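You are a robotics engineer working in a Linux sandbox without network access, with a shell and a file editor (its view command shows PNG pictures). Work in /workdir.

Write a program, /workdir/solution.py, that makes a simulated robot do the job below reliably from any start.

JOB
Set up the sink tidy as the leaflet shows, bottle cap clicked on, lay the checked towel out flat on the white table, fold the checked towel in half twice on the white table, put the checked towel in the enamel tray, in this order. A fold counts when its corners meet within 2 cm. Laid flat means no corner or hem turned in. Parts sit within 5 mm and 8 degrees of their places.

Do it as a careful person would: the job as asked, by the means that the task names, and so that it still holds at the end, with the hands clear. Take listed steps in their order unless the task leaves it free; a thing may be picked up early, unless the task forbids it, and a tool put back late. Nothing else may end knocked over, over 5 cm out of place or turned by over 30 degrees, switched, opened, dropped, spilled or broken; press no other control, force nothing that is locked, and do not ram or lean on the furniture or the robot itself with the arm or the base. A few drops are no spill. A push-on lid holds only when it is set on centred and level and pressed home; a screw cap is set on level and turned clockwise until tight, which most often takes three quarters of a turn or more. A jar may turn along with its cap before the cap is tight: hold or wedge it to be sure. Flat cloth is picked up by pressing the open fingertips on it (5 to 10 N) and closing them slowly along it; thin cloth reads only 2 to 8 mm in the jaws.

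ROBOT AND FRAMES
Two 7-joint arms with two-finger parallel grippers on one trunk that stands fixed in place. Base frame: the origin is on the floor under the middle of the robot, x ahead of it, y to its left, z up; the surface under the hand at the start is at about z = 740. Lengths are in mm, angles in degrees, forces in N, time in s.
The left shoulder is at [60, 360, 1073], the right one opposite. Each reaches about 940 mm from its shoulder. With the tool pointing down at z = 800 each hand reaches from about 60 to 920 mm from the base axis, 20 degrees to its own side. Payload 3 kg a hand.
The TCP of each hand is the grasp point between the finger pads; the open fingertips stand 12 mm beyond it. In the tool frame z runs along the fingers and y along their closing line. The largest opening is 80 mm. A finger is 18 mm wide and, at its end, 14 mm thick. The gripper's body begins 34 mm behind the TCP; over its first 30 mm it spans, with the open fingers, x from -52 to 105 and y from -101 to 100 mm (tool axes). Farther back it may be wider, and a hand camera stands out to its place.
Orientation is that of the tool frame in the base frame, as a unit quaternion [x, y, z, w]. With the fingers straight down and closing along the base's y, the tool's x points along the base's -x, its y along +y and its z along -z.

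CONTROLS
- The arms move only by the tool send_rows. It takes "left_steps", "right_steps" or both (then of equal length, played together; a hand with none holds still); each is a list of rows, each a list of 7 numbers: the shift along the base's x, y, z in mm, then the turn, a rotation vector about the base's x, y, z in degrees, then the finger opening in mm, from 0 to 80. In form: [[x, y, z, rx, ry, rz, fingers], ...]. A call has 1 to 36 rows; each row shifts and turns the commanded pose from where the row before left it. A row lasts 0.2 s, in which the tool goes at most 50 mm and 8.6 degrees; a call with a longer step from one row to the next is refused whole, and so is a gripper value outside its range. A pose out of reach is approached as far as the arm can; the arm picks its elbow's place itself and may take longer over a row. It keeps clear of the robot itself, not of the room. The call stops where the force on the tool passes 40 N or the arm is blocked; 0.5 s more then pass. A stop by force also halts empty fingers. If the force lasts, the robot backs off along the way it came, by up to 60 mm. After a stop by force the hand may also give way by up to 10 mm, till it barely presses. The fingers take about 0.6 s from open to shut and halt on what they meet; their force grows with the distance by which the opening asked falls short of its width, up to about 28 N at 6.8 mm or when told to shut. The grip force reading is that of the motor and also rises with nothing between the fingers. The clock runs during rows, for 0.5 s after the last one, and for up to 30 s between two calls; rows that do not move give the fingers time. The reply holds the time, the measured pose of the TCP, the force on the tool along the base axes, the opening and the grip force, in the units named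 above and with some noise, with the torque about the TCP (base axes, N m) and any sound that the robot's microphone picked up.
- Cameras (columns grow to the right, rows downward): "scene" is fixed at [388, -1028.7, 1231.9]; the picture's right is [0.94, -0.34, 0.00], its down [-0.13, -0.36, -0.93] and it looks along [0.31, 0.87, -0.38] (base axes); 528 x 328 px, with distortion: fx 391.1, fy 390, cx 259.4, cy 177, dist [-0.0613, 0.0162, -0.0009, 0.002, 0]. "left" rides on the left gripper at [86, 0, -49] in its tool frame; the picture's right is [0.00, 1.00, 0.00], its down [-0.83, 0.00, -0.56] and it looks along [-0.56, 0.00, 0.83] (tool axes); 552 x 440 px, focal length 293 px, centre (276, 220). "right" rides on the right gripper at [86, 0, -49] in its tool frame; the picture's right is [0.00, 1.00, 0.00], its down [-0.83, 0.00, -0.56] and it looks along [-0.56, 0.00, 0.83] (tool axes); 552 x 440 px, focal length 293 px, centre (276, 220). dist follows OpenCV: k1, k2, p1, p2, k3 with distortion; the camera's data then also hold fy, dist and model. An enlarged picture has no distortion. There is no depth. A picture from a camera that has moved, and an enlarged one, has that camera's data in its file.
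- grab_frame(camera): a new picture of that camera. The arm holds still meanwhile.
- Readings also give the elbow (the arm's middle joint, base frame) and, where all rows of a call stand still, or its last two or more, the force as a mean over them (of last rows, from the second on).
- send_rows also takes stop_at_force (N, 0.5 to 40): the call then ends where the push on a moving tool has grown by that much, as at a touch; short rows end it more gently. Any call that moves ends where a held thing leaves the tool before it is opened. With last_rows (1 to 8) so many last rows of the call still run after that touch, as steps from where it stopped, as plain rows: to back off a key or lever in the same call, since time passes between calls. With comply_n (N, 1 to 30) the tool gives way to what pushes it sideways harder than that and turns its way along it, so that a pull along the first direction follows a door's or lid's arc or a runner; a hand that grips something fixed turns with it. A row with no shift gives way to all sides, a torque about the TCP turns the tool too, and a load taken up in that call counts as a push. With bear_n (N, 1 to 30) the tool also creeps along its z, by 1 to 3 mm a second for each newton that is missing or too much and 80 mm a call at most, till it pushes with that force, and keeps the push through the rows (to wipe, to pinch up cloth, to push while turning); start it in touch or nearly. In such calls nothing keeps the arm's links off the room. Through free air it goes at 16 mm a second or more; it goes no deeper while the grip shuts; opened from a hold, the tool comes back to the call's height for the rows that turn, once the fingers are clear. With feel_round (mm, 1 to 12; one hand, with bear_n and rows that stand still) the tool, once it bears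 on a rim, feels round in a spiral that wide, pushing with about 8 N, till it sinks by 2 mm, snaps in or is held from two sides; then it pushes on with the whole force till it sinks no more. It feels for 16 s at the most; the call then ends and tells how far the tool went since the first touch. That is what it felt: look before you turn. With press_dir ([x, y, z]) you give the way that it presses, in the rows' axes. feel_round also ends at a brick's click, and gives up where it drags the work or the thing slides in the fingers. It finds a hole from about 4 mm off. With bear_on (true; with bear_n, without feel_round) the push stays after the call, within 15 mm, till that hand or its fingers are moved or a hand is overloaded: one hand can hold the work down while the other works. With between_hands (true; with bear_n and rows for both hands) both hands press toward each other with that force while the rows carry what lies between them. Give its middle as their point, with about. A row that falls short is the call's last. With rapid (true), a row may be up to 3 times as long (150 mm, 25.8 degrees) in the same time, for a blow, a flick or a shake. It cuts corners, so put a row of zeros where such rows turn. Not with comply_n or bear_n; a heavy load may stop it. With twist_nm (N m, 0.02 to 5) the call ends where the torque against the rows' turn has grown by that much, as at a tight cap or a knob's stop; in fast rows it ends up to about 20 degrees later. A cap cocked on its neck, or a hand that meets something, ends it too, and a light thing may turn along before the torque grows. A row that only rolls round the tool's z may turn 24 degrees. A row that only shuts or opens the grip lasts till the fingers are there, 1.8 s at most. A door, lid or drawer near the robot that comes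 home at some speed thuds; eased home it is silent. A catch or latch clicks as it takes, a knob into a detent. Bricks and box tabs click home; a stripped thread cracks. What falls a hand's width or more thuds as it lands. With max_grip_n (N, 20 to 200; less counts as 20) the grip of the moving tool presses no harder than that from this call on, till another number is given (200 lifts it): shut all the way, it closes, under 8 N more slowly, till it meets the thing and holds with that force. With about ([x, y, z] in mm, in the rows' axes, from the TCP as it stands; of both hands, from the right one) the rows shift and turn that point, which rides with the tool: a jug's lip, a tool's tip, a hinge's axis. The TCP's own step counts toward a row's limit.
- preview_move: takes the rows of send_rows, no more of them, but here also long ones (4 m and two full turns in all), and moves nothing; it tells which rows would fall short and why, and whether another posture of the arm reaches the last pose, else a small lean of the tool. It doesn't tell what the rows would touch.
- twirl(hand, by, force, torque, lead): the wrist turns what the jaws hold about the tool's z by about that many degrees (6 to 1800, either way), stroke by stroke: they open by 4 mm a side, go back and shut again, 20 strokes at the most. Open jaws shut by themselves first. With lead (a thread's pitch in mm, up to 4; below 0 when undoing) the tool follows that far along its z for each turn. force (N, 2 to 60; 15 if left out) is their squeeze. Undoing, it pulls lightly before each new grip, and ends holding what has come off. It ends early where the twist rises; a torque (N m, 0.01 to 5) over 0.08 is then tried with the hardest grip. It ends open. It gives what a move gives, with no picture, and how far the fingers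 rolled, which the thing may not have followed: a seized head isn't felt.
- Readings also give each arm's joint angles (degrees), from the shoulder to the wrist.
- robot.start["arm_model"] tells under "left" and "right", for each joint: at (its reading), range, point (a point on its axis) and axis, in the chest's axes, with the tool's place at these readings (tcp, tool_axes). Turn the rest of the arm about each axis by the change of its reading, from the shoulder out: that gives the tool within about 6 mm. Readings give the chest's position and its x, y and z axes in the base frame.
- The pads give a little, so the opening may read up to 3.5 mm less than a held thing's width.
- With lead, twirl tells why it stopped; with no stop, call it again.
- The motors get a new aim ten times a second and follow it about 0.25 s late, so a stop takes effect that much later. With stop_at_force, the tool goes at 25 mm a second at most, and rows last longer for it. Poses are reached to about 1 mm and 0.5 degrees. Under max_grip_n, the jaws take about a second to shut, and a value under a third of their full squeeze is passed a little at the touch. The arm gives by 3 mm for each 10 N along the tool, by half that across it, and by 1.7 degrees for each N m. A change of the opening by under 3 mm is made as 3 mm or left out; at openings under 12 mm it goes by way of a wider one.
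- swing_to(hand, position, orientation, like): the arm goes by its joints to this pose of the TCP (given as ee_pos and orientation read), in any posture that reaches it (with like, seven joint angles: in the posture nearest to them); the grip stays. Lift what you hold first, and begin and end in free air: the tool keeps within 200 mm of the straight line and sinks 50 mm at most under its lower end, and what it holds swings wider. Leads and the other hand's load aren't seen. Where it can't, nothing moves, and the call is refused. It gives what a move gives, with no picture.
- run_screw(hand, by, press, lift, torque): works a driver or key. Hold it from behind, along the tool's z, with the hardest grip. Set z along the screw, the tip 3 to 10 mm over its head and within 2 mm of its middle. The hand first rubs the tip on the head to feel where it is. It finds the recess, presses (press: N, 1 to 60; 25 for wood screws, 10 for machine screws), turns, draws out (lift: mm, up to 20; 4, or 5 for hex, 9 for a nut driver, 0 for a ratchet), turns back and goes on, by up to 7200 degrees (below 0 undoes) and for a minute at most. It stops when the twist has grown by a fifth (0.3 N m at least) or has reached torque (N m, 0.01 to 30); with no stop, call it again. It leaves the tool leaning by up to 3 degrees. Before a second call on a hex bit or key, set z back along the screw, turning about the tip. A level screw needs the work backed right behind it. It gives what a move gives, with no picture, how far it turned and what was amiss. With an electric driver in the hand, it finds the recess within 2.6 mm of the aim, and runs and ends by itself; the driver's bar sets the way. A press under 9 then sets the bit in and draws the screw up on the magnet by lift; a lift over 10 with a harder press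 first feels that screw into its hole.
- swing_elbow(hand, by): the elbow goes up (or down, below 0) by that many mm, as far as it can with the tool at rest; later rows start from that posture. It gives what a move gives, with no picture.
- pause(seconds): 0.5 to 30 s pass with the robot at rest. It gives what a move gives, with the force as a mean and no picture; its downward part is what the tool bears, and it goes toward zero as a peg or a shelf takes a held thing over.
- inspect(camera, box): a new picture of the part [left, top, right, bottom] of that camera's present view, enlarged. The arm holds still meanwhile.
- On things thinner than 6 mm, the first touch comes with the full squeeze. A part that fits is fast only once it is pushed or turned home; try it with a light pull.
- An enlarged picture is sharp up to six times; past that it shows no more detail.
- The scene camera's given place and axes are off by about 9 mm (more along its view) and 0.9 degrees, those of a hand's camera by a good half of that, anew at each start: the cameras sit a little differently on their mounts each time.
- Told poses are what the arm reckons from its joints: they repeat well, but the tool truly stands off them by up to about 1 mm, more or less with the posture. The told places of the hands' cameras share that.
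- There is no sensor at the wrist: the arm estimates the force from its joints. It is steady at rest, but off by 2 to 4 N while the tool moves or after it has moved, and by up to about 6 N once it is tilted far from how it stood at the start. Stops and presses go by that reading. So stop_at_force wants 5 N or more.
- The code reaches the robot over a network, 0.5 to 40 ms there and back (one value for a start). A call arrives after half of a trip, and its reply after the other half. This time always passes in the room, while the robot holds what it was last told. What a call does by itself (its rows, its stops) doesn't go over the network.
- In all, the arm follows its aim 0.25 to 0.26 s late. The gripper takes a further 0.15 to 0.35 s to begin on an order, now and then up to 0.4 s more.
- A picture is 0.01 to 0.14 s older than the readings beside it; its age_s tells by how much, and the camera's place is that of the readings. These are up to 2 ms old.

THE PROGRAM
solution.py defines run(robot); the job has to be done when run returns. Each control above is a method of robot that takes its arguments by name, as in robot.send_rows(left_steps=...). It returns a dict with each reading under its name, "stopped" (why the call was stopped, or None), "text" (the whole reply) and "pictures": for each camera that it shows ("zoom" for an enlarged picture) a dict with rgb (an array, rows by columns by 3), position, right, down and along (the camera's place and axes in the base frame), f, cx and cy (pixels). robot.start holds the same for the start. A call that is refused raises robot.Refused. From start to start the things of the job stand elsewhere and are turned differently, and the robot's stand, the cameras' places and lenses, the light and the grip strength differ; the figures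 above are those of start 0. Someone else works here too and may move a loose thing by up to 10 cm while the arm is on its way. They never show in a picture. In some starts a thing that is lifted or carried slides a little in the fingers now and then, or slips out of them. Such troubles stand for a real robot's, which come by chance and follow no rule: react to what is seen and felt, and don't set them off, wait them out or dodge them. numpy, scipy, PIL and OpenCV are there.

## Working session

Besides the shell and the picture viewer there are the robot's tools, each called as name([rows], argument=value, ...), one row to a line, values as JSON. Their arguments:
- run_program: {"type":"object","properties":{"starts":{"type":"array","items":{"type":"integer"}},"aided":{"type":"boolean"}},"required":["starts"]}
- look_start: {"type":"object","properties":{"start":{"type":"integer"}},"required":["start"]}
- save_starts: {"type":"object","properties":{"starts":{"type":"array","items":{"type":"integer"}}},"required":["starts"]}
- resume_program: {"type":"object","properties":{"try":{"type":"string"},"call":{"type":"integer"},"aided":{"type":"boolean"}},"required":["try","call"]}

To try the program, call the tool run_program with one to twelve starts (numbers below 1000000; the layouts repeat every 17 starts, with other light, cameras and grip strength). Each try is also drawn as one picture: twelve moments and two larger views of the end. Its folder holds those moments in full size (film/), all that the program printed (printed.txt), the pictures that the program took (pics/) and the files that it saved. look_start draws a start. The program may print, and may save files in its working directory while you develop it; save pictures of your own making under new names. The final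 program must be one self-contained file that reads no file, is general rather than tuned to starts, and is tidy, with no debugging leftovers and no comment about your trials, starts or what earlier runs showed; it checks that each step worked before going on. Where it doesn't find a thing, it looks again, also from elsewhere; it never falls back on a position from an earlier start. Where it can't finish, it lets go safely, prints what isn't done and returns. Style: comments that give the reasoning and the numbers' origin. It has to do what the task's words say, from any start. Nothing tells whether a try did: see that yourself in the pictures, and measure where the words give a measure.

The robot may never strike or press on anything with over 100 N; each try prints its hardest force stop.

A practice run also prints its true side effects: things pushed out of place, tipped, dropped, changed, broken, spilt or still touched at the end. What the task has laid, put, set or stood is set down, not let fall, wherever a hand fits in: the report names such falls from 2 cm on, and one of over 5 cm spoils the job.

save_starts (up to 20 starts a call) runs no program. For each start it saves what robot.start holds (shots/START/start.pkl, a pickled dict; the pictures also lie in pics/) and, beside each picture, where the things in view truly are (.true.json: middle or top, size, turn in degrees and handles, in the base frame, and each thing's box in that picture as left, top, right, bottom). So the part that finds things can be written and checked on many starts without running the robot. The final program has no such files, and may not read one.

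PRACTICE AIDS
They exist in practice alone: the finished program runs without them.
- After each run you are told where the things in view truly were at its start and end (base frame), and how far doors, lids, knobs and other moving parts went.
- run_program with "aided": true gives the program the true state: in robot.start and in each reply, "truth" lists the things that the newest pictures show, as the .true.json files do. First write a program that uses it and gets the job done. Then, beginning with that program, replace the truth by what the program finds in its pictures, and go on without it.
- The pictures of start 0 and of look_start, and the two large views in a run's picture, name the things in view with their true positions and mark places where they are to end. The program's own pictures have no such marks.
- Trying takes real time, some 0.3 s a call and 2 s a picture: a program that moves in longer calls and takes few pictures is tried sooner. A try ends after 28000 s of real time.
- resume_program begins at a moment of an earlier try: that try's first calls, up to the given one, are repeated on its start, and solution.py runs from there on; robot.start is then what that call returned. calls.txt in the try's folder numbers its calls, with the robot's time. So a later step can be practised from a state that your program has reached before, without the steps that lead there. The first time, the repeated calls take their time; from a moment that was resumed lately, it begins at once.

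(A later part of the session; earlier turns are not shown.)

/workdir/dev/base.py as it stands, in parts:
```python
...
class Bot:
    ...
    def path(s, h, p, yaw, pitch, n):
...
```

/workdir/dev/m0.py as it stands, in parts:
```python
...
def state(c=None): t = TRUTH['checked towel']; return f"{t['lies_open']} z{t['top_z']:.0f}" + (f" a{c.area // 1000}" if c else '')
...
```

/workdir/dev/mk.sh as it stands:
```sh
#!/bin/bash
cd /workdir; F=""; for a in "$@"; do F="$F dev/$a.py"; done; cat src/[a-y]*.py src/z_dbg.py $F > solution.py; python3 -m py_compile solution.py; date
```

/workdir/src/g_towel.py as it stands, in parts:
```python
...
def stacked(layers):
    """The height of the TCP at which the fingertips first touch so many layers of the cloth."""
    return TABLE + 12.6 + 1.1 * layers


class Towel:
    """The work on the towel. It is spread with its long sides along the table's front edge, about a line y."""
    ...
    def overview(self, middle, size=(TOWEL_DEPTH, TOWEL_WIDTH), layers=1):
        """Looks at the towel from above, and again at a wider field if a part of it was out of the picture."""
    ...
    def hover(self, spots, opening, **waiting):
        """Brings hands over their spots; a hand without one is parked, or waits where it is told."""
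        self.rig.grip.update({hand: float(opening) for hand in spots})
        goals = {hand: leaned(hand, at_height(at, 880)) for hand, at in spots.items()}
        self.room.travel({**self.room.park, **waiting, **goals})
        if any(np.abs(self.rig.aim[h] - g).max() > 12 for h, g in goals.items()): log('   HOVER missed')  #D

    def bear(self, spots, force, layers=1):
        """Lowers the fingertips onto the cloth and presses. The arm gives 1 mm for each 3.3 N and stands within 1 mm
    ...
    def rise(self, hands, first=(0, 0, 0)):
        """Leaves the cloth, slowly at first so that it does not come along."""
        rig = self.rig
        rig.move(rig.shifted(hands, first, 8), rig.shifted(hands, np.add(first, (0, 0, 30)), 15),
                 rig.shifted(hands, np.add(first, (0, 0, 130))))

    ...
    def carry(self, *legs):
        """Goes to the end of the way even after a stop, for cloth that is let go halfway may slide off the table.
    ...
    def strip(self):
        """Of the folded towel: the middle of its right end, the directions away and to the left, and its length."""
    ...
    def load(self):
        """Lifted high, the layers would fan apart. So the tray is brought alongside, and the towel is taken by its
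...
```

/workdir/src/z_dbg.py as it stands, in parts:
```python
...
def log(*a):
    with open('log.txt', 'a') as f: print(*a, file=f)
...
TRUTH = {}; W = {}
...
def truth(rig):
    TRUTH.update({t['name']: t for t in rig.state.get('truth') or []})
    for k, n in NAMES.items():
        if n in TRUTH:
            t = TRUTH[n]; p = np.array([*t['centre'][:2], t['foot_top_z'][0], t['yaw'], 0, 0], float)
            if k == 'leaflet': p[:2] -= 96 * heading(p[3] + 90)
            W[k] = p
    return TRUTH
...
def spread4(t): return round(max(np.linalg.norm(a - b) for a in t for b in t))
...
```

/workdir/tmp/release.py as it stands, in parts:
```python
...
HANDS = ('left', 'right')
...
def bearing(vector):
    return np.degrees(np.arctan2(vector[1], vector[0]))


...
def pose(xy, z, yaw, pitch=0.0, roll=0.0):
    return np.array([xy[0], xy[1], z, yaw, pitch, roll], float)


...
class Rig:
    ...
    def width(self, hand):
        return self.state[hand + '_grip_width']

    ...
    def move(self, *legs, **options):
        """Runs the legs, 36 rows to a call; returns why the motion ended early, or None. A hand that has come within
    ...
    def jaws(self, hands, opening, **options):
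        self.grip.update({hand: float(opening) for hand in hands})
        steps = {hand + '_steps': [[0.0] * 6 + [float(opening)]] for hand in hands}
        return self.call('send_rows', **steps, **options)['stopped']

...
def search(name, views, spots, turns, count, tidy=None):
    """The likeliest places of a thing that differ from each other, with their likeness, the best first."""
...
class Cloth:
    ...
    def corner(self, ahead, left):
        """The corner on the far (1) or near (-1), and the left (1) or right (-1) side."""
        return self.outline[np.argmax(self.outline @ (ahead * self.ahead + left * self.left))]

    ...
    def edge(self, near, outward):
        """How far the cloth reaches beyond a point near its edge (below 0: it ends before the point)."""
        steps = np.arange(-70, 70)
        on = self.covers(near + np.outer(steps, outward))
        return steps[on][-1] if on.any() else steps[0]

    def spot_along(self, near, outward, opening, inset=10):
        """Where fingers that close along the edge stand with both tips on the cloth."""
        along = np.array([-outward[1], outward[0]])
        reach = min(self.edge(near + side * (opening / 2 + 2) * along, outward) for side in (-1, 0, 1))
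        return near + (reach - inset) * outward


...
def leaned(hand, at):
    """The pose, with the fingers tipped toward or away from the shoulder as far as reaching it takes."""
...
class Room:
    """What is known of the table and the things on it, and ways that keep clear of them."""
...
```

View /workdir/tmp/a.png

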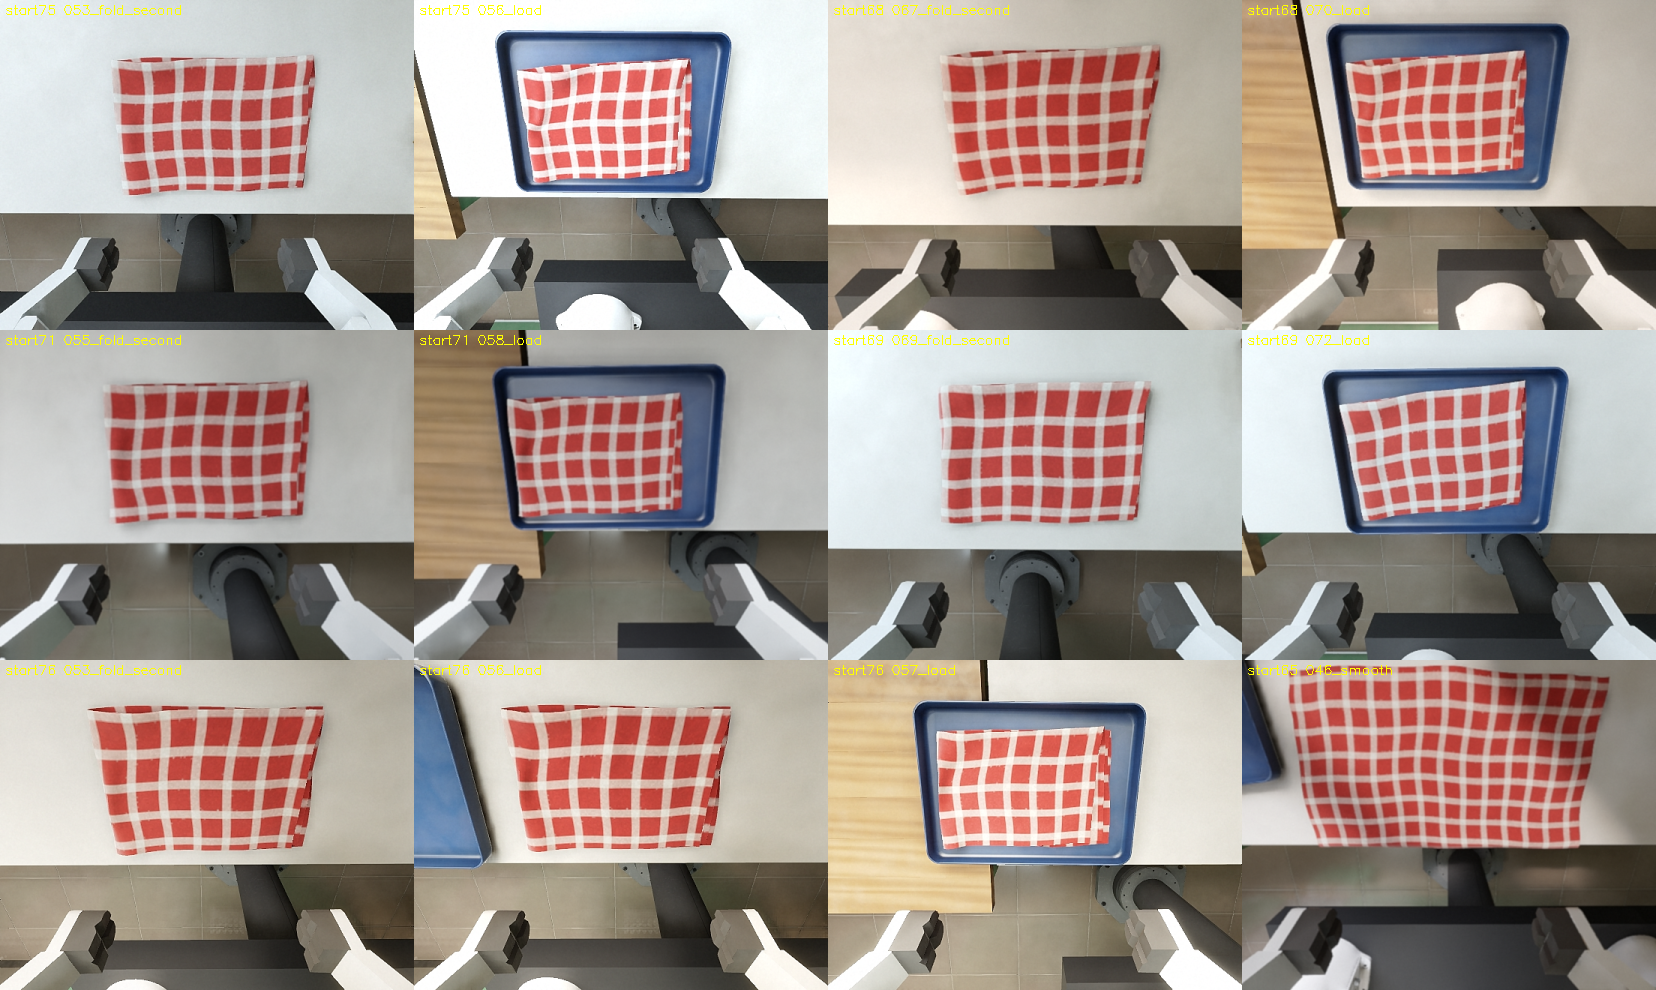

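```bash
cd /workdir; cat > dev/s1.py <<'EOF'
import glob,re,ast,numpy as np,sys
for d in sorted(glob.glob('runs/0[3-9]*_start*')):
    if d[5:8] < (sys.argv[1] if len(sys.argv)>1 else '030'): continue
    try: L=open(d+'/log.txt').read().split('\n')
    except: continue
    idx=[i for i,l in enumerate(L) if 'tube' in l]
    if not idx: continue
    def cor(l):
        m=re.search(r'(\[\[.*?\]\])',l); return np.array(ast.literal_eval(m.group(1))) if m else None
    b=[cor(l) for l in L[:idx[0]] if 'towel' in l and cor(l) is not None]
    a=[cor(l) for l in L[idx[-1]:] if 'towel' in l and cor(l) is not None]
    if not a or not b: continue
    b=b[-1]; a=a[0]
    info=[l.strip() for l in L[idx[0]-1:idx[-1]+3] if re.search('tube|dragged|bear',l)]
    rb=(b-b[1])[[0,2,3]]; ra=(a-a[1])[[0,2,3]]
    print(d[5:],'dy',(ra-rb)[:,1].tolist(),'dx',(ra-rb)[:,0].tolist(),'|',' '.join(info)[:110])
EOF
python3 dev/s1.py
```

```text
043_start7 dy [0, -5, -9] dx [0, -7, -6] | bear 6 [[5.5, 7.3], [8.1, 7.3]] [753.0, 755.7] [260] towel tube [[423, -93, 743], [420, -88, 741], [455, 32, 7
053_start41 dy [0, 72, 61] dx [0, 7, 2] | tube 16 7.0 bear 8 [[5.8], [8.0]] [751.9] tube 22 3.8 dragged 1.8
053_start42 dy [1, 10, 2] dx [2, 4, 4] | bear 8 [[2.1], [5.3], [8.3]] [750.8] tube 16 5.6 dragged 2.0
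053_start43 dy [0, 10, 3] dx [1, 8, 8] | tube 16 5.6 dragged 2.0
053_start44 dy [1, 3, 4] dx [2, 3, 1] | bear 8 [[4.3], [6.7]] [751.9] tube 16 6.4 dragged 2.8
053_start45 dy [2, 4, 4] dx [1, 9, 6] | bear 8 [[7.1]] [753.0] tube 16 2.2 dragged 2.2
053_start46 dy [0, 2, -1] dx [1, 2, 3] | bear 8 [[4.8], [7.6]] [751.9] tube 16 4.5 dragged 1.9
053_start50 dy [-1, 7, 7] dx [3, 6, 3] | bear 8 [[3.2], [5.2], [7.9]] [750.8] tube 16 6.7 dragged 4.7
053_start51 dy [0, 8, -1] dx [2, 1, 3] | bear 8 [[8.3]] [753.0] tube 16 7.4 dragged 2.1
053_start52 dy [0, 5, -1] dx [1, 4, 5] | bear 8 [[4.4], [5.4], [7.5]] [750.8] tube 16 7.0 dragged 2.2
055_start66 dy [-1, 0, -1] dx [3, 4, 5] | bear 8 [[5.3], [7.3]] [751.9] tube 16 6.3 dragged 2.1
055_start67 dy [0, 3, 0] dx [2, 5, 4] | bear 8 [[5.6], [8.2]] [751.9] tube 16 4.2 dragged 2.1
055_start68 dy [-1, 18, 4] dx [1, -5, 3] | bear 8 [[7.9]] [753.0] tube 16 8.8 dragged 2.8
055_start69 dy [0, 2, 5] dx [2, 8, 4] | bear 8 [[4.6], [6.8]] [751.9] tube 16 6.3 dragged 2.3
055_start70 dy [1, 2, 1] dx [1, 1, 0] | bear 8 [[4.9], [6.8]] [751.9] tube 16 6.0 dragged 5.5
055_start71 dy [1, 8, 5] dx [2, 2, 3] | bear 8 [[6.1]] [753.0] tube 16 3.3 dragged 3.3
055_start72 dy [0, 8, 7] dx [1, 3, 0] | bear 8 [[4.0], [4.1], [7.7]] [750.8] tube 16 7.0 dragged 3.8
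055_start73 dy [1, 6, 5] dx [2, 3, 1] | bear 8 [[3.5], [5.7], [8.1]] [750.8] tube 16 3.9 dragged 3.5
055_start74 dy [0, 8, 0] dx [2, 6, 4] | bear 8 [[3.6], [5.6], [8.3]] [750.8] tube 16 7.8 dragged 2.2
055_start75 dy [0, 21, 2] dx [0, -7, 4] | bear 8 [[6.0]] [753.0] tube 16 9.0 dragged 2.0
055_start76 dy [1, 15, 3] dx [2, 3, 5] | bear 8 [[3.0], [4.8], [7.0]] [750.8] tube 16 7.8 bear 8 [[0.1], [2.4], [5.5], [10.1]] [749.7] tube 22 5.4 drag
```

```bash
cd /workdir; ls -lt dev | head -70; grep -l "tray" dev/*.py | head -30; grep -n "def load" -A32 src_bak1/*towel*.py | cut -c1-170 | head -60
```

```text
total 428
-rw-r--r-- 1 agent agent   852 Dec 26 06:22 s1.py
-rw-r--r-- 1 agent agent   357 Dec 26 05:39 e56.py
-rw-r--r-- 1 agent agent   323 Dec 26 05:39 release.py
-rw-r--r-- 1 agent agent 14430 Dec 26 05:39 e55.py
-rw-r--r-- 1 agent agent  1036 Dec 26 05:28 x12.py
-rw-r--r-- 1 agent agent   605 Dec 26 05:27 x11.py
-rw-r--r-- 1 agent agent  1073 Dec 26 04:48 x6.py
-rw-r--r-- 1 agent agent  1426 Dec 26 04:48 undef.py
-rw-r--r-- 1 agent agent  1576 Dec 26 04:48 drop.py
-rw-r--r-- 1 agent agent   849 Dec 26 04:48 x10.py
-rw-r--r-- 1 agent agent  1387 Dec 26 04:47 x9.py
-rw-r--r-- 1 agent agent  1042 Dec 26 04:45 x8.py
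-rw-r--r-- 1 agent agent  2012 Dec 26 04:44 x7.py
-rw-r--r-- 1 agent agent  1268 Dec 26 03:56 x5.py
-rw-r--r-- 1 agent agent   879 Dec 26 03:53 x4.py
-rw-r--r-- 1 agent agent   917 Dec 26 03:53 x3.py
-rw-r--r-- 1 agent agent   553 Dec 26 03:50 x2.py
-rw-r--r-- 1 agent agent   664 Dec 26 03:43 x1.py
-rw-r--r-- 1 agent agent  1282 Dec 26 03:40 w3.py
-rw-r--r-- 1 agent agent   773 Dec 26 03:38 w2.py
-rw-r--r-- 1 agent agent  1068 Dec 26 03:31 w1.py
-rw-r--r-- 1 agent agent   606 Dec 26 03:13 v2.py
-rw-r--r-- 1 agent agent   733 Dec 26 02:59 v1.py
-rw-r--r-- 1 agent agent   600 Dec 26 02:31 u4.py
-rw-r--r-- 1 agent agent  3944 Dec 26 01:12 u3.py
-rw-r--r-- 1 agent agent   265 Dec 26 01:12 ed.py
-rw-r--r-- 1 agent agent   727 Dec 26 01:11 cl2.py
-rw-r--r-- 1 agent agent  1329 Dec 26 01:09 cl.py
-rw-r--r-- 1 agent agent  5455 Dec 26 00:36 u2.py
-rw-r--r-- 1 agent agent   599 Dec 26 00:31 crop.py
-rw-r--r-- 1 agent agent   679 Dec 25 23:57 sim0.py
-rw-r--r-- 1 agent agent  2289 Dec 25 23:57 u1.py
-rwxr-xr-x 1 agent agent   162 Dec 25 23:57 mk.sh
-rw-r--r-- 1 agent agent   977 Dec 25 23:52 t1.py
-rw-r--r-- 1 agent agent   125 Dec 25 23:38 o3r.py
-rw-r--r-- 1 agent agent  1925 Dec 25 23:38 o3.py
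-rw-r--r-- 1 agent agent   180 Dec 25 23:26 o2r.py
-rw-r--r-- 1 agent agent  4018 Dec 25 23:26 o2.py
-rw-r--r-- 1 agent agent  2643 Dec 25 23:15 o1.py
-rw-r--r-- 1 agent agent  2073 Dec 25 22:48 lay2.py
-rw-r--r-- 1 agent agent  2008 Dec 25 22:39 n1.py
-rw-r--r-- 1 agent agent  1496 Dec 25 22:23 n2.py
-rw-r--r-- 1 agent agent  5478 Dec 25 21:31 m1.py
-rw-r--r-- 1 agent agent  9313 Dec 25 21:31 m0.py
-rw-r--r-- 1 agent agent  2053 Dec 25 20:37 q1.py
-rw-r--r-- 1 agent agent 10205 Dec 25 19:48 k4.py
-rw-r--r-- 1 agent agent   867 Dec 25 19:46 pm.py
-rw-r--r-- 1 agent agent  1291 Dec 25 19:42 p2.py
-rw-r--r-- 1 agent agent  7812 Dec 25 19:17 k3.py
-rw-r--r-- 1 agent agent   113 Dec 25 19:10 r.py
-rw-r--r-- 1 agent agent  4054 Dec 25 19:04 k2.py
-rw-r--r-- 1 agent agent  6182 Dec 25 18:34 k1.py
-rw-r--r-- 1 agent agent  5033 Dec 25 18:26 k0.py
-rw-r--r-- 1 agent agent 14279 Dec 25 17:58 h3.py
-rw-r--r-- 1 agent agent 13206 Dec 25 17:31 h2.py
-rwxr-xr-x 1 agent agent   127 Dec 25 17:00 res.sh
-rw-r--r-- 1 agent agent  6539 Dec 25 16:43 h0.py
-rw-r--r-- 1 agent agent  9794 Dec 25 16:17 h1.py
-rw-r--r-- 1 agent agent  2484 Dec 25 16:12 lib.py
-rw-r--r-- 1 agent agent  1378 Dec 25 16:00 p1.py
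-rw-r--r-- 1 agent agent 14005 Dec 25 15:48 g1.py
-rw-r--r-- 1 agent agent  1607 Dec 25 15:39 clear.py
-rw-r--r-- 1 agent agent   594 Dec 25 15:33 f4.py
-rw-r--r-- 1 agent agent  5682 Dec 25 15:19 f3.py
-rw-r--r-- 1 agent agent  6349 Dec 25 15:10 f2.py
-rw-r--r-- 1 agent agent   729 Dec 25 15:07 pk.py
-rw-r--r-- 1 agent agent  3407 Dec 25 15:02 f1.py
-rw-r--r-- 1 agent agent  1237 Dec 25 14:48 e9.py
-rw-r--r-- 1 agent agent  2296 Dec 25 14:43 e8.py
dev/e3.py
dev/e55.py
dev/e7.py
dev/f1.py
dev/f2.py
dev/f3.py
dev/g1.py
dev/h0.py
dev/h1.py
dev/h2.py
dev/h3.py
dev/k0.py
dev/k1.py
dev/k3.py
dev/k4.py
dev/lay2.py
dev/layouts.py
dev/lib.py
dev/m0.py
dev/m1.py
dev/o2.py
dev/u1.py
dev/u2.py
dev/u3.py
dev/u4.py
dev/v1.py
dev/x1.py
dev/x12.py
dev/x4.py
349:    def load(self, start, ahead, left):
350-        """Lifted high, the layers would fan apart. So the tray is brought alongside, and the towel is taken by its
351-        last fold and drawn in low over the rim."""
352-        rig, cloth = self.rig, self.cloth
353-        length = 250 + cloth.edge(start + 250 * left, left)
354-        beside = lambda gap: np.r_[start + (length + gap + 158) * left, TABLE, bearing(ahead), 0, 0]
355-        self.slide_tray(beside(90), beside(V['gap']))
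356-        tray = self.room.things['tray']
357-        at = lambda xy, z, step: {'left': leaned('left', pose(xy, z, bearing(ahead))), 'step': step}
358-        inner, opening = V['tube']
359-        hold = start + (length - inner) * left
360-        spot = {'left': at(hold + opening / 2 * left, stacked(0), 0)['left'] - np.r_[np.zeros(5), 2]}
361-        self.hover(spot, opening)
362-        self.bear(spot, 8, 2)
363-        rig.jaws_one_sided('left', 0, -left, 6)
364-        T(self, 'tube')  #D
365-        end = tray[:2] + (length / 2 - inner + 20) * left
366-        self.carry(at(hold + 5 * left, 790, 10), at(hold + 25 * left, V['high'], 10), at(end - 60 * left, V['high'], 16),
367-                   at(end, 776, 10))
368-        T(self, 'dragged')  #D
369-        rig.jaws(['left'], 30)
370-        self.rise(['left'], (*(12 * left), 4))
371-        self.overview(tray[:2], (270, 360), 5, tag='loaded')
```

```bash
cd /workdir; grep -h "held \[" runs/055_start*/log.txt | tr '\n' ' ' | cut -c1-900; echo; tail -50 runs/055_start75/calls.txt | cut -c1-150 | head -50
```

```text
   held [0.0, 2.0]    held [2.3, 2.0]    held [1.7, 2.3]    held [0.0, 2.3]    held [2.0, 2.3]    held [1.7, 2.6]    held [1.7, 1.7]    held [2.4, 2.4]    held [2.4, 2.4]    held [2.3, 2.6]    held [2.6, 2.6]    held [2.0, 2.4]    held [2.4, 2.4]    held [2.0, 2.0]    held [2.3, 2.3]    held [2.6, 2.3]    held [2.3, 2.3]    held [1.9, 1.9]    held [2.6, 2.2]    held [1.9, 1.9]    held [2.4, 2.4]    held [2.0, 2.3]    held [2.3, 2.3]    held [1.9, 2.4]    held [2.5, 2.5]    held [2.0, 2.5]    held [2.5, 2.5]    held [1.7, 1.7]    held [2.4, 2.4] 

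208 398.0 s send_rows
209 399.9 s swing_to
210 401.2 s swing_to
211 403.1 s send_rows
212 404.8 s send_rows
213 405.7 s send_rows
214 410.6 s send_rows
215 415.7 s send_rows
216 421.0 s send_rows
217 426.1 s send_rows
218 428.0 s send_rows
219 432.8 s send_rows
220 434.2 s swing_to
221 435.7 s swing_to
222 435.7 s grab_frame
223 443.3 s send_rows
224 443.3 s grab_frame
225 444.9 s send_rows
226 446.0 s send_rows
227 449.3 s send_rows
228 450.2 s send_rows
229 451.3 s send_rows
230 452.6 s send_rows
231 452.6 s grab_frame
232 456.6 s send_rows
233 458.7 s send_rows
234 460.4 s send_rows
235 462.5 s send_rows
236 464.0 s send_rows
237 470.1 s send_rows
238 471.2 s send_rows
239 473.3 s send_rows
240 479.9 s send_rows
241 481.3 s swing_to
242 481.3 s grab_frame
243 485.9 s send_rows
244 485.9 s grab_frame
245 487.5 s send_rows
246 488.6 s send_rows
247 491.5 s send_rows
248 492.4 s send_rows
249 493.7 s send_rows
250 495.0 s send_rows
251 495.0 s grab_frame
252 497.8 s send_rows
253 499.3 s swing_to
254 499.3 s grab_frame
255 500.6 s send_rows
256 501.5 s send_rows
257 506.4 s send_rows
```

```bash
cd /workdir; cat dev/u2.py | cut -c1-200; echo ------; grep -n "def .*tray\|def load\|def .*lift\|def .*carry" dev/[e-o]*.py | cut -c1-150; cat dev/u4.py dev/v1.py
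```

```text
TYPES = dict(A=(80, 92, 12, 0), B=(80, 72, 10, 1.5), C=(66, 78, 12, 0), D=(80, 92, 6, 0), E=(80, 92, 14, None), F=(58, 50, 10, 2))
def tstrip(self):
    t = np.array(TRUTH['checked towel']['own_corners'])[:, :2]
    r, l = (t[0] + t[1]) / 2, (t[2] + t[3]) / 2; v = unit(l - r); u = np.array([v[1], -v[0]])
    return r + 84 * u, u, v, (l - r) @ v
def grab(self, kind, strip, lane):
    rig = self.rig; start, ahead, left, length = strip; opening, flap, force, roll = TYPES[kind]
    at = lambda s, z, step, aside=0, r=0: {'left': leaned('left', pose(start + s * left + (aside + lane - 84) * ahead, z, bearing(ahead), 0, r)), 'step': step}
    spot = {'left': at(length - flap + opening / 2, 752, 0, 0, -(roll or 0))['left']}
    self.hover(spot, opening); self.bear(spot, force, 1 if roll else 2)
    if roll is None: rig.jaws(['left'], 0, max_grip_n=20)
    else: rig.jaws_one_sided('left', 0, -left, 6)
    return at, flap
def C23(): return np.array(TRUTH['checked towel']['own_corners'])[2:]
def trial(self, kind, lane):
    rig = self.rig; strip = tstrip(self); start, ahead, left, length = strip; before = C23()
    at, flap = grab(self, kind, strip, lane); w = [rig.width('left')]
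    rig.move(at(length - flap - 4, 785, 12), max_grip_n=200); w.append(rig.width('left'))
    R = (length - 2 * flap) / 2; arc = [at(length - flap - R * (1 - np.cos(k)), 755 + 0.92 * R * np.sin(k), 24) for k in np.linspace(0.3, 1.5, 10)]
    rig.move(*arc); rig.call('pause', seconds=1.0); T(self, 'top' + kind); w.append(rig.width('left')); top = C23()
    rig.move(*arc[::-1], at(length - flap + 8, 770, 10), at(length - flap + 10, 753.5, 5))
    rig.jaws_one_sided('left', 80, -left, 10); rig.shift(['left'], (*(15 * left), 0), 8); self.rise(['left']); T(self, 'back' + kind)
    print(f'\n{kind}{lane}', w, 'top', (top[0] - top[1]).astype(int), int(top[1, 2]), 'back', (C23() - before).astype(int).tolist(), end=' ')
def fold2(self, kind, lane, method):
    rig = self.rig; strip = self.strip(); start, ahead, left, length = strip; ts = tstrip(self)
    log('   strip', start, round(bearing(ahead), 1), length, 'true', ts); start, ahead, left, length = strip = ts
    at, flap = grab(self, kind, strip, lane); w = [rig.width('left')]
    radius = (length - 2 * flap + V['more']) / 2
    self.carry(*[at(length - flap - radius * (1 - np.cos(k)), 752 + 19 * k / np.pi + 0.92 * radius * np.sin(k), 24, V['aside'] * k / np.pi) for k in np.linspace(0, np.pi, 25)[1:]])
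    T(self, 'placed'); w.append(rig.width('left'))
    rig.jaws_one_sided('left', 40, left, 10); rig.shift(['left'], (0, 0, 100), 30); T(self, 'opened')
    print(f'\nFOLD {kind}{lane} {method}', w, end=' ')
    if method == 1:
        pin = {'left': pose(start + 242 * left, stacked(0), bearing(left) - 180, -15)}
        over = lambda s, z, step, a=0: {'right': pose(start + s * left + a * ahead, z, bearing(left), -15 * np.clip(s / 100, 0, 1)), 'step': step}
        self.hover({**pin, 'right': over(20, 0, 0)['right']}, 70); self.bear(pin, 6, 4)
        for a, b in ((0, 0), (0, 0), (-15, -40)):
            rig.move(over(104, 795, 30, a), over(104, V['low'], 12, a), over(0, V['low'], 10, b), over(-5, 800, 15, b))
            T(self, 'stroked', 'right')
        self.rise(HANDS)
    else:
        for s, a in ((150, 0), (105, -45), (100, 45)):
            spot = {'left': pose(start + s * left + a * ahead, 752, bearing(ahead), 0, -1.5)}
            if a: rig.grip['left'] = 0.0; rig.move({'left': at_height(spot['left'], 815)})
            else: self.hover(spot, 0)
            self.bear(spot, 6, 4); rig.jaws_one_sided('left', 80, left, 10); rig.shift(['left'], (0, 0, 50), 20); T(self, 'stroked')
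        rig.shift(['left'], (0, 0, 80))
    self.overview(start + 128 * left, 'fold2', 4, 360)
    return start, ahead, left
def begin(robot):
    room = Room(robot); rig = room.rig; truth(rig); far = []
    for l, r in ((pose((560, 360), 1150, 0, 20), pose((520, -340), 1150, 0, 20)), (pose((660, 300), 1130, 0, 12), pose((680, -340), 1130, 0, 12))):
        rig.move({'left': l, 'right': r}); room.look('right', 'survey'); far.append(room.look('left', 'survey'))
    room.things = {k: v.copy() for k, v in W.items()}; room.front = TRUTH['white table']['top'][0] - 365
    rig.move({'right': room.park['right']})
    views = orbit(room, 'left', W['tray'][:3] + [0, 0, 26], 330, 3, 'tray_orbit', spread=120)
    fit('tray', W['tray'], views + far, room.others('tray'), (0, 1, 3), (16, 9, 4, 2.5, 2, 2), room.mount['left']); log('mount', room.mount['left'].round(2))
    return room, TIDYX.index(int(W['tidy'][0]))
def run(robot):
    room, s = begin(robot); k = ORDER.index(s)
    V.update(low=(762, 760)[k // 2 % 2], high=(812, 800)[k // 3 % 2], gap=55, aside=-6); log(V)
    try:
        towel = Towel(room); home = room.things['tray'].copy(); log('line', towel.line, 'front', room.front)
        towel.make_room()
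        towel.overview(np.array(TRUTH['checked towel']['corners']).mean(0)[:2], 'pleated')
        towel.draw_near(); towel.draw_out(); towel.spread(); towel.smooth(); print(towel.lies_flat(), end=' ')
        towel.fold_first()
        for j in range(2): trial(towel, 'ABCDEF'[(k + 3 * j + k // 6) % 6], (105, 45)[j])
        towel.overview((towel.hem + 90, towel.line), 'strip', 2)
        strip = fold2(towel, 'AAB'[k % 3], (84, 70)[k // 6], 1 + k % 2)
        towel.load(*strip)
    except GiveUp as e: print('GAVE UP', e)
ORDER = [0, 1, 4, 5, 7, 8, 9, 10, 11, 13, 14, 16]
------
dev/lib.py:6:def load(pat, mounts=None):
dev/m1.py:25:def load(rig, c, t, V):
dev/n1.py:7:def carry(rig, t, V):
dev/o2.py:8:def carry(rig, t, V):
dev/o2.py:30:def load(rig, t, u, v, V):
dev/o3.py:1:def carry(rig, t, V):
def run(robot):
    room, s = begin(robot); k = ORDER.index(s)
    V.update(plateau=140, more=1, high=806, gap=55, aside=-1, tube=(28, 40)); log(V)
    try:
        towel = Towel(room); home = room.things['tray'].copy(); log('line', towel.line, 'front', room.front)
        towel.make_room()
        towel.overview(np.array(TRUTH['checked towel']['corners']).mean(0)[:2], (420, 330), tag='pleated')
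        towel.lay_flat()
        towel.fold_first()
        s = towel.fold_second()
        towel.load(*s)
    except GiveUp as e: print('GAVE UP', e)
ORDER = [0, 2, 3, 4, 5, 6, 9, 10, 11, 12, 13, 16]
def run(robot):
    room = Room(robot); rig = room.rig; truth(rig)
    for l, r in ((pose((480, 380), 1150, 0, 16), pose((470, -340), 1150, 0, 16)), (pose((660, 300), 1130, 0, 12), pose((690, -260), 1130, 0, 12)),
                 (pose((560, 560), 1130, -70, 14), pose((680, -450), 1130, 30, 12)), (pose((560, 200), 1130, -160, 16), pose((520, -300), 1140, 160, 14))):
        rig.move({'left': l, 'right': r}); room.look('right', 'survey'); room.look('left', 'survey')
    room.things = {k: v.copy() for k, v in W.items()}
    orbit(room, 'right', W['tidy'][:3] + [0, 0, 32], 240, 4, 'tidy_orbit')
    room.travel({'right': room.park['right']})
    orbit(room, 'left', W['tray'][:3] + [0, 0, 26], 330, 4, 'tray_orbit', spread=120)
```

```bash
cd /workdir; sed -n 25,60p dev/m1.py | cut -c1-200; echo; sed -n 1,55p dev/o2.py | cut -c1-200; cat dev/o3.py | cut -c1-200
```

```text
def load(rig, c, t, V):
    u, w = c.ahead, c.left; p = c.middle + 88 * w; tray = W['tray']; inner, wide, drift, force = V['regrip']
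    offs = {'left': 0} if V['hands'] == 1 else {'left': 108, 'right': -108}; hands = list(offs)
    G = {h: pose(q + (c.edge(q, w) - inner + wide / 2) * w, 752, c.turn - 180 * (o > 0), 0, 2.5 if o > 0 else -2.5) for h, o in offs.items() for q in [p + o * u]}
    edge = np.mean([c.edge(p + o * u, w) for o in offs.values()]); length = edge + c.edge(c.middle - 88 * w, -w) + 176
    approach(rig, G, wide); bear(rig, G, force, 4)
    n = int(wide // 6); steps = [[*map(float, drift * wide / 2 / n * w), 0, 0, 0, 0, wide * (1 - k / n)] for k in range(1, n + 1)] + [[0.0] * 7] * 3
    rig.call('send_rows', **{h + '_steps': steps for h in hands}, max_grip_n=200)
    for h in hands: rig.aim[h][:2] += drift * wide / 2 * w; rig.grip[h] = 0
    t = corners(rig, 'regrip', hands[-1]); print('regrip', V['hands'], V['regrip'], [rig.width(h) for h in hands], spread4(t), end=' ')
    way = heading(tray[3] + 180); start = np.mean([rig.aim[h][:2] for h in hands], 0); end = tray[:2] + (88 - inner) * way; b = tray[3] + 90
    at = lambda xy, z, step: {**{h: leaned(h, pose(xy + o * heading(b), z, b - 180 * (o > 0))) for h, o in offs.items()}, 'step': step}
    rig.move(at(start + 15 * way, V['high'], 12), at(end - 40 * way, V['high'], 14), at(end + 6 * way, 785, 9))
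    t = corners(rig, 'carried', hands[-1]); print('carried', spread4(t), end=' ')
    rig.jaws(hands, [30]); up(rig, hands, (*(30 * way), 4))
def towel(rig):
    front = TRUTH['white table']['top'][0] - 365
    left = max([rect(W['tidy'], (156, 110), W['tidy'][3])[:, 1].max()] + [W[k][1] + 30 for k in SEAT])
    yc = max(left + 365, 100); home = W['tray'].copy()
    rig.go('left', pose((480, 420), 1080, 0))
    views = orbit(rig, 'right', W['tidy'][:3] + [0, 0, 32], 240, 3, '', spread=110); fit('tidy', W['tidy'], views, others('tidy'), (0, 1, 3), (16, 9, 4, 2.5, 2, 2), MOUNT['right'])
    right = rect(home, (235, 320), home[3])[:, 1].min(); need = yc + 290 - right
    if need > 0: slide(rig, home + [0, need, 0, 0, 0, 0])
    c, t = lay_flat(rig, front, left, yc)
    hem = max(front + 45, 400); y1 = max(left + 230, 90)
    fold1(rig, c, t, front, hem, y1, V); rig.shift(HANDS, (-100, 0, 100))
    t = corners(rig, 'fold1'); print('\nFOLD1', V['f1'], V['w1'], (t[3] - t[0])[:2].astype(int), (t[2] - t[1])[:2].astype(int), state())
    y = max(left + 310, 80)
    fold2(rig, t, y, V)
    c, t = overview(rig, np.array([hem + 128, y - 88]), 'fold2', 6, 380); print('FOLD2', V['inset'], V['w2'], V['pitch'], spread4(t), rel(t, 0), state(c))
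    if spread4(t) > 70: return
    slide(rig, np.r_[c.middle + (c.edge(c.middle + 88 * c.left, c.left) + 88 + 45 + 116) * c.left, TABLE, c.turn - 90, 0, 0])
    load(rig, c, t, V); h = 'left'; t = W['tray']
    rig.move({'right': PARK['right'], h: viewpoint(h, t[:3], 340, 0, (20, 12, 4), {})}); c = Cloth(see(rig, h, 'loaded'), 8); b = t[3] + 90; t = tw(rig, 'loaded'); print('LOADED', spread4(t), rel(t, b
ORDER = [1, 4, 7, 12, 13, 15, 0, 9, 6, 3, 10, 8]
V = dict(f2=(0, 0), w1=50)

def shut(rig, hands, wide, way, step=6, lead=1):
    n = int(np.ceil(wide / step))
    steps = [[*map(float, wide / 2 / n * way * (k <= n)), 0, 0, 0, 0, float(np.clip(wide * (1 - (k - lead) / n), 0, wide))] for k in range(1, n + lead + 4)]
    rig.call('send_rows', **{h + '_steps': steps for h in hands}, max_grip_n=200)
    for h in hands: rig.aim[h][:2] += wide / 2 * way; rig.grip[h] = 0
def T(rig, tag, cam='left'):
    snap(rig, cam, tag); truth(rig); t = tw(rig, tag); print(tag, (t - [*t[1, :2], 740]).round().astype(int).tolist(), t[1, :2].round(), rig.width('left'), rig.width('right')); return t
def carry(rig, t, V):
    t = t[:, :2].astype(float); d, wide = V['d'], V['wide']; h = 'left'
    r, l = (t[0] + t[1]) / 2, (t[2] + t[3]) / 2; v = unit(l - r); u = np.array([v[1], -v[0]]); a = bearing(u); L = (l - r) @ v
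    at = lambda s, z, step: {h: leaned(h, pose(r + V['mid'] * u + s * v, z, a)), 'step': step}
    G = {h: at(L - d + wide / 2, 752, 0)[h]}
    approach(rig, G, wide, 880); bear(rig, G, V['force'], 2)
    shut(rig, [h], wide, -v); T(rig, 'shut')
    R = (L - 2 * d + V['more']) / 2
    rig.move(*[at(L - d - R + R * np.cos(k), 752 + V['gap'] * k / np.pi + V['arc'] * R * np.sin(k), 22) for k in np.linspace(0, np.pi, 25)[1:]]); T(rig, 'placed')
    rig.jaws([h], [50] * 2); up(rig, [h]); T(rig, 'carried')
    return r, u, v, r + (L / 2 - V['more'] / 2 - 3) * v
def shake_out(rig, r, u, v, f, V):
    half = V['span'] / 2; a = bearing(u); inner, wide, force = V['tube']; L = (f - r) @ v
    duo = lambda s, z, step: pair(r + (V['inset'] + half) * u + s * v, z, half, a, step, 0, V['pitch'])
    G = duo(L - inner + wide / 2, 752, 0); del G['step']
    approach(rig, G, wide, 880); bear(rig, G, force, 4); snap(rig, 'right', 'tubeopen')
    shut(rig, HANDS, wide, -v); T(rig, 'tube', 'right')
    R = L - inner + 20
    rig.move(*[duo(L - inner - R + R * np.cos(k), 755 + 1.12 * R * np.sin(k), 22) for k in np.linspace(0, np.pi / 2 - 0.15, 10)[1:]], duo(20, 752 + L + 15, 15)); T(rig, 'hang', 'right')
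    rig.move(duo(70, 752 + L - 30, 14), duo(L - 30, 800, 18), duo(L - inner + 40, 768, 10)); T(rig, 'laid', 'right')
    rig.jaws(HANDS, [30] * 2); up(rig, HANDS, (*(30 * v), 4)); t = T(rig, 'fold2', 'right'); print('FOLD2', spread4(t), state())
    return t
def load(rig, t, u, v, V):
    h = 'left'; r = t[:, :2].mean(0); a = bearing(u); inner, wide, force = V['tube2']
    c, _ = overview(rig, r + 88 * u + 128 * v, 'folded', 8, 380); L = 250 + c.edge(r + 88 * u + 250 * v, v)
    rig.move({'right': PARK['right'], h: pose((480, 560), 1060, 0, 10)}); see(rig, h, ''); home = W['tray'].copy(); print('L', L, home)
    goal = np.r_[r + 88 * u + (L + 30 + 158) * v, TABLE, a - 180, 0, 0]
    slide(rig, goal, np.r_[goal[:2] + 60 * v, goal[2:]]); tray = W['tray']
    at = lambda xy, z, step: {h: leaned(h, pose(xy, z, a)), 'step': step}
    p = r + 88 * u + (L - inner) * v; G = {h: at(p + wide / 2 * v, 752, 0)[h]}
    approach(rig, G, wide, 880); bear(rig, G, force, 4); shut(rig, [h], wide, -v); T(rig, 'tube2')
    end = tray[:2] + (L / 2 - inner + 8) * v
    rig.move(at(p + 5 * v, 790, 10), at(p + 25 * v, V['high'], 10), at(end - 60 * v, V['high'], 16), at(end, 776, 10)); T(rig, 'dragged')
    rig.jaws([h], [30] * 2); up(rig, [h], (*(12 * v), 4)); t = T(rig, 'loaded'); print('LOADED', spread4(t), state(), (t[:, :2].mean(0) - tray[:2]).round())
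def slide(rig, to, via=None):
    t = W['tray']; h = 'left'; rig.grip[h] = 24; grip = lambda t, z: pose(t[:2] + 116 * heading(t[3]), z, t[3] + 90)
    t[3] = wrap(t[3], -135)
    approach(rig, {h: grip(t, 900)}, 24, 900)
    rig.move({h: grip(t, 800)}, {h: grip(t, 766), 'step': 17})
    rig.jaws([h], [0]); rig.move(*[{h: grip(g, 766), 'step': 22} for g in (via, to) if g is not None])
    rig.jaws([h], [24]); rig.shift([h], (0, 0, 160)); see(rig, h, ''); log('   tray', W['tray'], to)
V = dict(d=90, wide=70, force=13, mid=84, more=8, gap=16, arc=0.92, inset=14, span=146, pitch=-14, tube=(40, 60, 8), tube2=(40, 60, 8), high=812)
def carry(rig, t, V):
    t = t[:, :2].astype(float); d, wide = V['d'], V['wide']; h = 'left'
    r, l = (t[0] + t[1]) / 2, (t[2] + t[3]) / 2; v = unit(l - r); u = np.array([v[1], -v[0]]); a = bearing(u); L = (l - r) @ v
    at = lambda s, z, step: {h: leaned(h, pose(r + V['mid'] * u + s * v, z, a)), 'step': step}
    G = {h: at(L - d + wide / 2, 752, 0)[h]}
    approach(rig, G, wide, 880); bear(rig, G, V['force'], 2)
    shut(rig, [h], wide, -v); T(rig, 'shut')
    R = (L - 2 * d + V['more']) / 2
    rig.move(*[at(L - d - R + R * np.cos(k), 752 + V['gap'] * k / np.pi + V['arc'] * R * np.sin(k), 24) for k in np.linspace(0, np.pi, 25)[1:]]); T(rig, 'placed')
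    unshut(rig, [h], 40, -v); T(rig, 'opened'); rig.shift([h], (*(-V['sweep'] * v), 0), 10); T(rig, 'swept'); rig.shift([h], (0, 0, 130)); T(rig, 'carried')
    return r, u, v
def unshut(rig, hands, wide, way, step=10, lead=1):
    n = int(np.ceil(wide / step))
    steps = [[*map(float, wide / 2 / n * way * (k > lead)), 0, 0, 0, 0, float(min(wide, 4 + wide * k / n))] for k in range(1, n + lead + 1)]
    rig.call('send_rows', **{h + '_steps': steps for h in hands})
    for h in hands: rig.aim[h][:2] += wide / 2 * way; rig.grip[h] = wide
def stroke(rig, r, u, v, V):
    a = bearing(v); P = {'left': pose(r + V['mid'] * u + 238 * v, 752, a - 180, -15)}
    at = lambda s, z, step: {'right': pose(r + V['mid'] * u + s * v, z, a, -15), 'step': step}
    approach(rig, {**P, 'right': at(20, 752, 0)['right']}, 70, 860); bear(rig, P, 6, 6)
    for k in range(2):
        rig.move(at(100, 790, 30), at(100, V['low'], 12)); snap(rig, 'right', 'start'); rig.move(at(10, V['low'], 10)); T(rig, 'stroked', 'right'); say(rig, 'stroked')
        rig.move(at(5, 800, 15)); T(rig, 'lifted', 'right')
    up(rig, HANDS); t = T(rig, 'fold2', 'right'); print('FOLD2', spread4(t), state())
    return t
V.update(d=62, wide=50, gap=19, more=0, sweep=60, low=764, force=12)
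```

```bash
cd /workdir; cat > dev/rs.py <<'EOF'
import glob,pickle,re,sys,os,numpy as np
run=sys.argv[1]; INFO={}
for d in sorted(glob.glob(f'runs/{run}_start*')):
    fs=sorted(glob.glob(d+'/*.pkl')); names=[os.path.basename(f)[4:-4] for f in fs]
    if 'fold_second' not in names: continue
    calls=[l.split() for l in open(d+'/calls.txt') if l.strip() and l.split()[0].isdigit()]
    def call(f):
        t=pickle.load(open(f,'rb'))['state']['time_s']
        return [int(c[0]) for c in calls if abs(float(c[1])-t)<0.06 and c[3]=='grab_frame'][-1]
    i=names.index('fold_second'); j=names.index('fold_first'); k=names.index('load') if 'load' in names else i+3
    log=open(d+'/log.txt').read()
    m=re.findall(r'calibrated tray .*\[([^\]]*)\]\n',log)[-1]; mr=re.findall(r'calibrated tidy .*\[([^\]]*)\]\n',log)[-1]
    T={}
    for f in fs[:k]: T.update({t['name']:t for t in pickle.load(open(f,'rb'))['truth'] or []})
    print(d,'flat',call(fs[j-1]),'fold1',call(fs[j]),'fold2',call(fs[i]),'tray beside',call(fs[k-1]))
    keep={n:{a:T[n][a] for a in ('centre','foot_top_z','yaw','tilt','top') if a in T[n]} for n in T if n!='checked towel'}
    INFO[int(d.split('start')[1])]=dict(left=[float(v) for v in m.split()],right=[float(v) for v in mr.split()],truth=keep,joints=[pickle.load(open(f,'rb'))['state']['time_s'] for f in (fs[j-1],fs[j],fs[i],fs[k-1])])
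open(f'dev/info{run}.py','w').write('INFO = '+repr(INFO)+'\n')
EOF
python3 dev/rs.py 055; head -c 900 dev/info055.py; python3 - <<'EOF'
import sys; exec(open('/workdir/dev/info055.py').read()); print(); print({k:v['joints'] for k,v in INFO.items()})
EOF
```

```text
runs/055_start66 flat 190 fold1 206 fold2 234 tray beside 244
runs/055_start67 flat 215 fold1 228 fold2 254 tray beside 263
runs/055_start68 flat 225 fold1 239 fold2 270 tray beside 279
runs/055_start69 flat 265 fold1 281 fold2 309 tray beside 319
runs/055_start70 flat 277 fold1 292 fold2 321 tray beside 331
runs/055_start71 flat 193 fold1 208 fold2 235 tray beside 244
runs/055_start72 flat 185 fold1 200 fold2 228 tray beside 238Traceback (most recent call last):
  File "/workdir/dev/rs.py", line 15, in <module>
    print(d,'flat',call(fs[j-1]),'fold1',call(fs[j]),'fold2',call(fs[i]),'tray beside',call(fs[k-1]))
                   ~~~~^^^^^^^^^
  File "/workdir/dev/rs.py", line 9, in call
    return [int(c[0]) for c in calls if abs(float(c[1])-t)<0.06 and c[3]=='grab_frame'][-1]
           ~~~~~~~~~~~~~~~~~~~~~~~~~~~~~~~~~~~~~~~~~~~~~~~~~~~~~~~~~~~~~~~~~~~~~~~~~~~~^^^^
IndexError: list index out of range
head: cannot open 'dev/info055.py' for reading: No such file or directory
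Traceback (most recent call last):
  File "<stdin>", line 1, in <module>
FileNotFoundError: [Errno 2] No such file or directory: '/workdir/dev/info055.py'
```

```bash
cd /workdir; sed -i 's/<0.06 and/<0.16 and/' dev/rs.py; python3 dev/rs.py 055 | tail -4;  python3 - <<'EOF'
exec(open('/workdir/dev/info055.py').read()); print({k:v['joints'] for k,v in INFO.items()}); print(INFO[75])
EOF
cat > dev/ld.py <<'EOF'
# resume harness for loading
def resumed(robot):
    room = Room(robot); rig = room.rig; t = rig.state['time_s']
    s, stage = min(((s, k) for s in INFO for k in range(4)), key=lambda p: abs(INFO[p[0]]['joints'][p[1]] - t))
    info = INFO[s]; TRUTH.update(info['truth']); truth(rig)
    room.things = {k: v.copy() for k, v in W.items()}; room.front = TRUTH['white table']['top'][0] - 365
    room.mount = {h: np.array(info[h]) for h in HANDS}
    return room, Towel(room), s, stage
def corners(): return np.array(TRUTH['checked towel']['own_corners'])
def cross_load(self, inset, opening, force):
    rig = self.rig; start, ahead, left = self.packet; tray = self.room.things['tray']
    length = 250 + self.cloth.edge(start + 250 * left, left)
    at = lambda xy, z, step: {'left': leaned('left', pose(xy, z, bearing(left) - 180)), 'step': step}
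    hold = self.cloth.spot_along(start + length * left, left, opening, inset)
    spot = {'left': at(hold, stacked(0), 0)['left']}
    self.hover(spot, opening); self.bear(spot, force, 4)
    rig.jaws(['left'], 0, max_grip_n=20); w = [rig.width('left')]; T(self, 'shut')
    rig.move(at(hold + 5 * left, 790, 10), max_grip_n=200); w.append(rig.width('left')); T(self, 'lifted')
    end = tray[:2] + (length / 2 - inset + 12) * left
    self.carry(at(hold + 25 * left, 806, 10), at(end - 60 * left, 806, 16), at(end, 776, 10)); w.append(rig.width('left'))
    rig.jaws(['left'], 30)
    self.rise(['left'], (*(12 * left), 4))
    self.overview(tray[:2], (270, 360), 5)
    return w
def run(robot):
    room, towel, s, stage = resumed(robot); rig = room.rig
    T(towel, 'before'); 
    c = corners(); b = c - c[1]
    towel.overview(c[1, :2] + [88, 128], (230, 320), 4); c = corners(); b = c - c[1]; cl = towel.cloth
    towel.packet = (cl.corner(-1, -1) + 84 * cl.ahead, cl.ahead, cl.left)
    w = cross_load(towel, *V)
    c = corners(); a = c - c[1]
    print(s, V, w, 'before', spread4(b), 'after', spread4(a), 'shift', (a - b)[[0, 2, 3]].astype(int).tolist())
V = (7, 40, 9)
EOF
dev/mk.sh info055 ld
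```

```text
runs/055_start73 flat 181 fold1 196 fold2 227 tray beside 236
runs/055_start74 flat 198 fold1 218 fold2 246 tray beside 256
runs/055_start75 flat 177 fold1 192 fold2 222 tray beside 231
runs/055_start76 flat 193 fold1 205 fold2 231 tray beside 240
{66: [347.7, 385.4, 465.4, 483.7], 67: [418.3, 454.0, 521.4, 537.5], 68: [425.4, 461.2, 540.1, 556.3], 69: [484.8, 522.9, 592.8, 611.3], 70: [500.1, 537.8, 606.1, 623.6], 71: [359.4, 396.5, 464.4, 481.1], 72: [330.1, 367.5, 435.3, 452.8], 73: [328.9, 367.3, 444.2, 463.0], 74: [355.7, 399.3, 474.6, 492.7], 75: [320.7, 359.5, 435.7, 452.6], 76: [349.3, 384.0, 455.8, 471.5]}
{'left': [4.1, -3.6, -10.1, 0.1, 0.0, -0.2], 'right': [2.6, -3.9, 1.7, -0.2, 0.0, -0.1], 'truth': {'sink tidy': {'centre': [502.0, -379.0, 756.0], 'foot_top_z': [740.0, 772.0], 'yaw': -31.0, 'tilt': 0}, 'dish sponge': {'centre': [521.0, -347.0, 775.0], 'foot_top_z': [746.0, 804.0], 'yaw': -31.0, 'tilt': 0}, 'brush cup': {'centre': [461.0, -372.0, 779.0], 'foot_top_z': [746.0, 812.0], 'yaw': -140.0, 'tilt': 0}, 'pot brush': {'centre': [460.0, -371.0, 800.0], 'foot_top_z': [750.0, 851.0], 'yaw': 149.0, 'tilt': 0}, 'soap bottle': {'centre': [527.0, -413.0, 803.0], 'foot_top_z': [746.0, 860.0], 'yaw': -33.0, 'tilt': 0}, 'bottle cap': {'centre': [527.0, -413.0, 860.0], 'foot_top_z': [847.0, 874.0], 'yaw': 172.0, 'tilt': 0}, 'white table': {'yaw': 90.0, 'top': [725.0, 20.0, 740.0]}, 'towel tray': {'yaw': 0.0, 'top': [496.0, 319.0, 744.0]}, 'enamel tray': {'centre': [496.0, 319.0, 754.0], 'foot_top_z': [740.0, 768.0], 'yaw': 0.0, 'tilt': 0}, 'sink tidy leaflet': {'centre': [948.0, -327.0, 873.0], 'foot_top_z': [740.0, 1005.0], 'yaw': -97.0, 'tilt': 0}, 'dishwasher sump leaflet': {'centre': [914.0, -240.0, 528.0], 'foot_top_z': [395.0, 660.0], 'yaw': -90.0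, 'tilt': 0}}, 'joints': [320.7, 359.5, 435.7, 452.6]}
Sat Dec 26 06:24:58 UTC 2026
```

resume_program(try="055_start75", call=231, aided=true)

```text
start 75: the program ran to its end; ended at 491 s after 19 calls; force stops 0; side effects: none; picture: runs/056_start75/film.png
truly, at the start (base frame, mm): sink tidy middle [502.0, -379.0, 756.0], turned -31.0 degrees; dish sponge middle [674.0, -426.0, 769.0], turned 11.0 degrees; brush cup middle [532.0, -203.0, 773.0], turned -119.0 degrees; pot brush middle [433.0, -514.0, 790.0], turned 130.0 degrees; soap bottle middle [699.0, -209.0, 797.0], turned -104.0 degrees; bottle cap middle [743.0, -335.0, 753.0], turned -171.0 degrees; checked towel middle [579.0, 33.0, 753.0], its own corners [[400.0, -35.0, 741.0], [715.0, -116.0, 741.0], [758.0, 95.0, 746.0], [443.0, 183.0, 741.0]], 39% lying open; white table top [725.0, 20.0, 740.0], turned 90.0 degrees; towel tray top [568.0, 336.0, 744.0], turned -77.0 degrees; enamel tray middle [568.0, 336.0, 754.0], turned -77.0 degrees
truly, at the end (base frame, mm): sink tidy middle [502.0, -379.0, 756.0], turned -31.0 degrees; dish sponge middle [521.0, -347.0, 775.0], turned -31.0 degrees; brush cup middle [461.0, -372.0, 779.0], turned -140.0 degrees; pot brush middle [460.0, -371.0, 800.0], turned 149.0 degrees; soap bottle middle [527.0, -413.0, 803.0], turned -33.0 degrees; bottle cap middle [527.0, -413.0, 860.0], turned 172.0 degrees; checked towel middle [492.0, 333.0, 748.0], its own corners [[425.0, 193.0, 746.0], [421.0, 197.0, 745.0], [422.0, 221.0, 750.0], [427.0, 197.0, 752.0]], 26% lying open; white table top [725.0, 20.0, 740.0], turned 90.0 degrees; towel tray top [496.0, 319.0, 744.0], turned 0.0 degrees; enamel tray middle [496.0,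 319.0, 754.0], turned 0.0 degrees
75 (7, 40, 9) [2.0, 1.7, 1.7] before 8 after 28 shift [[1, -1, 0], [-4, 23, -1], [5, 2, 2]]
```

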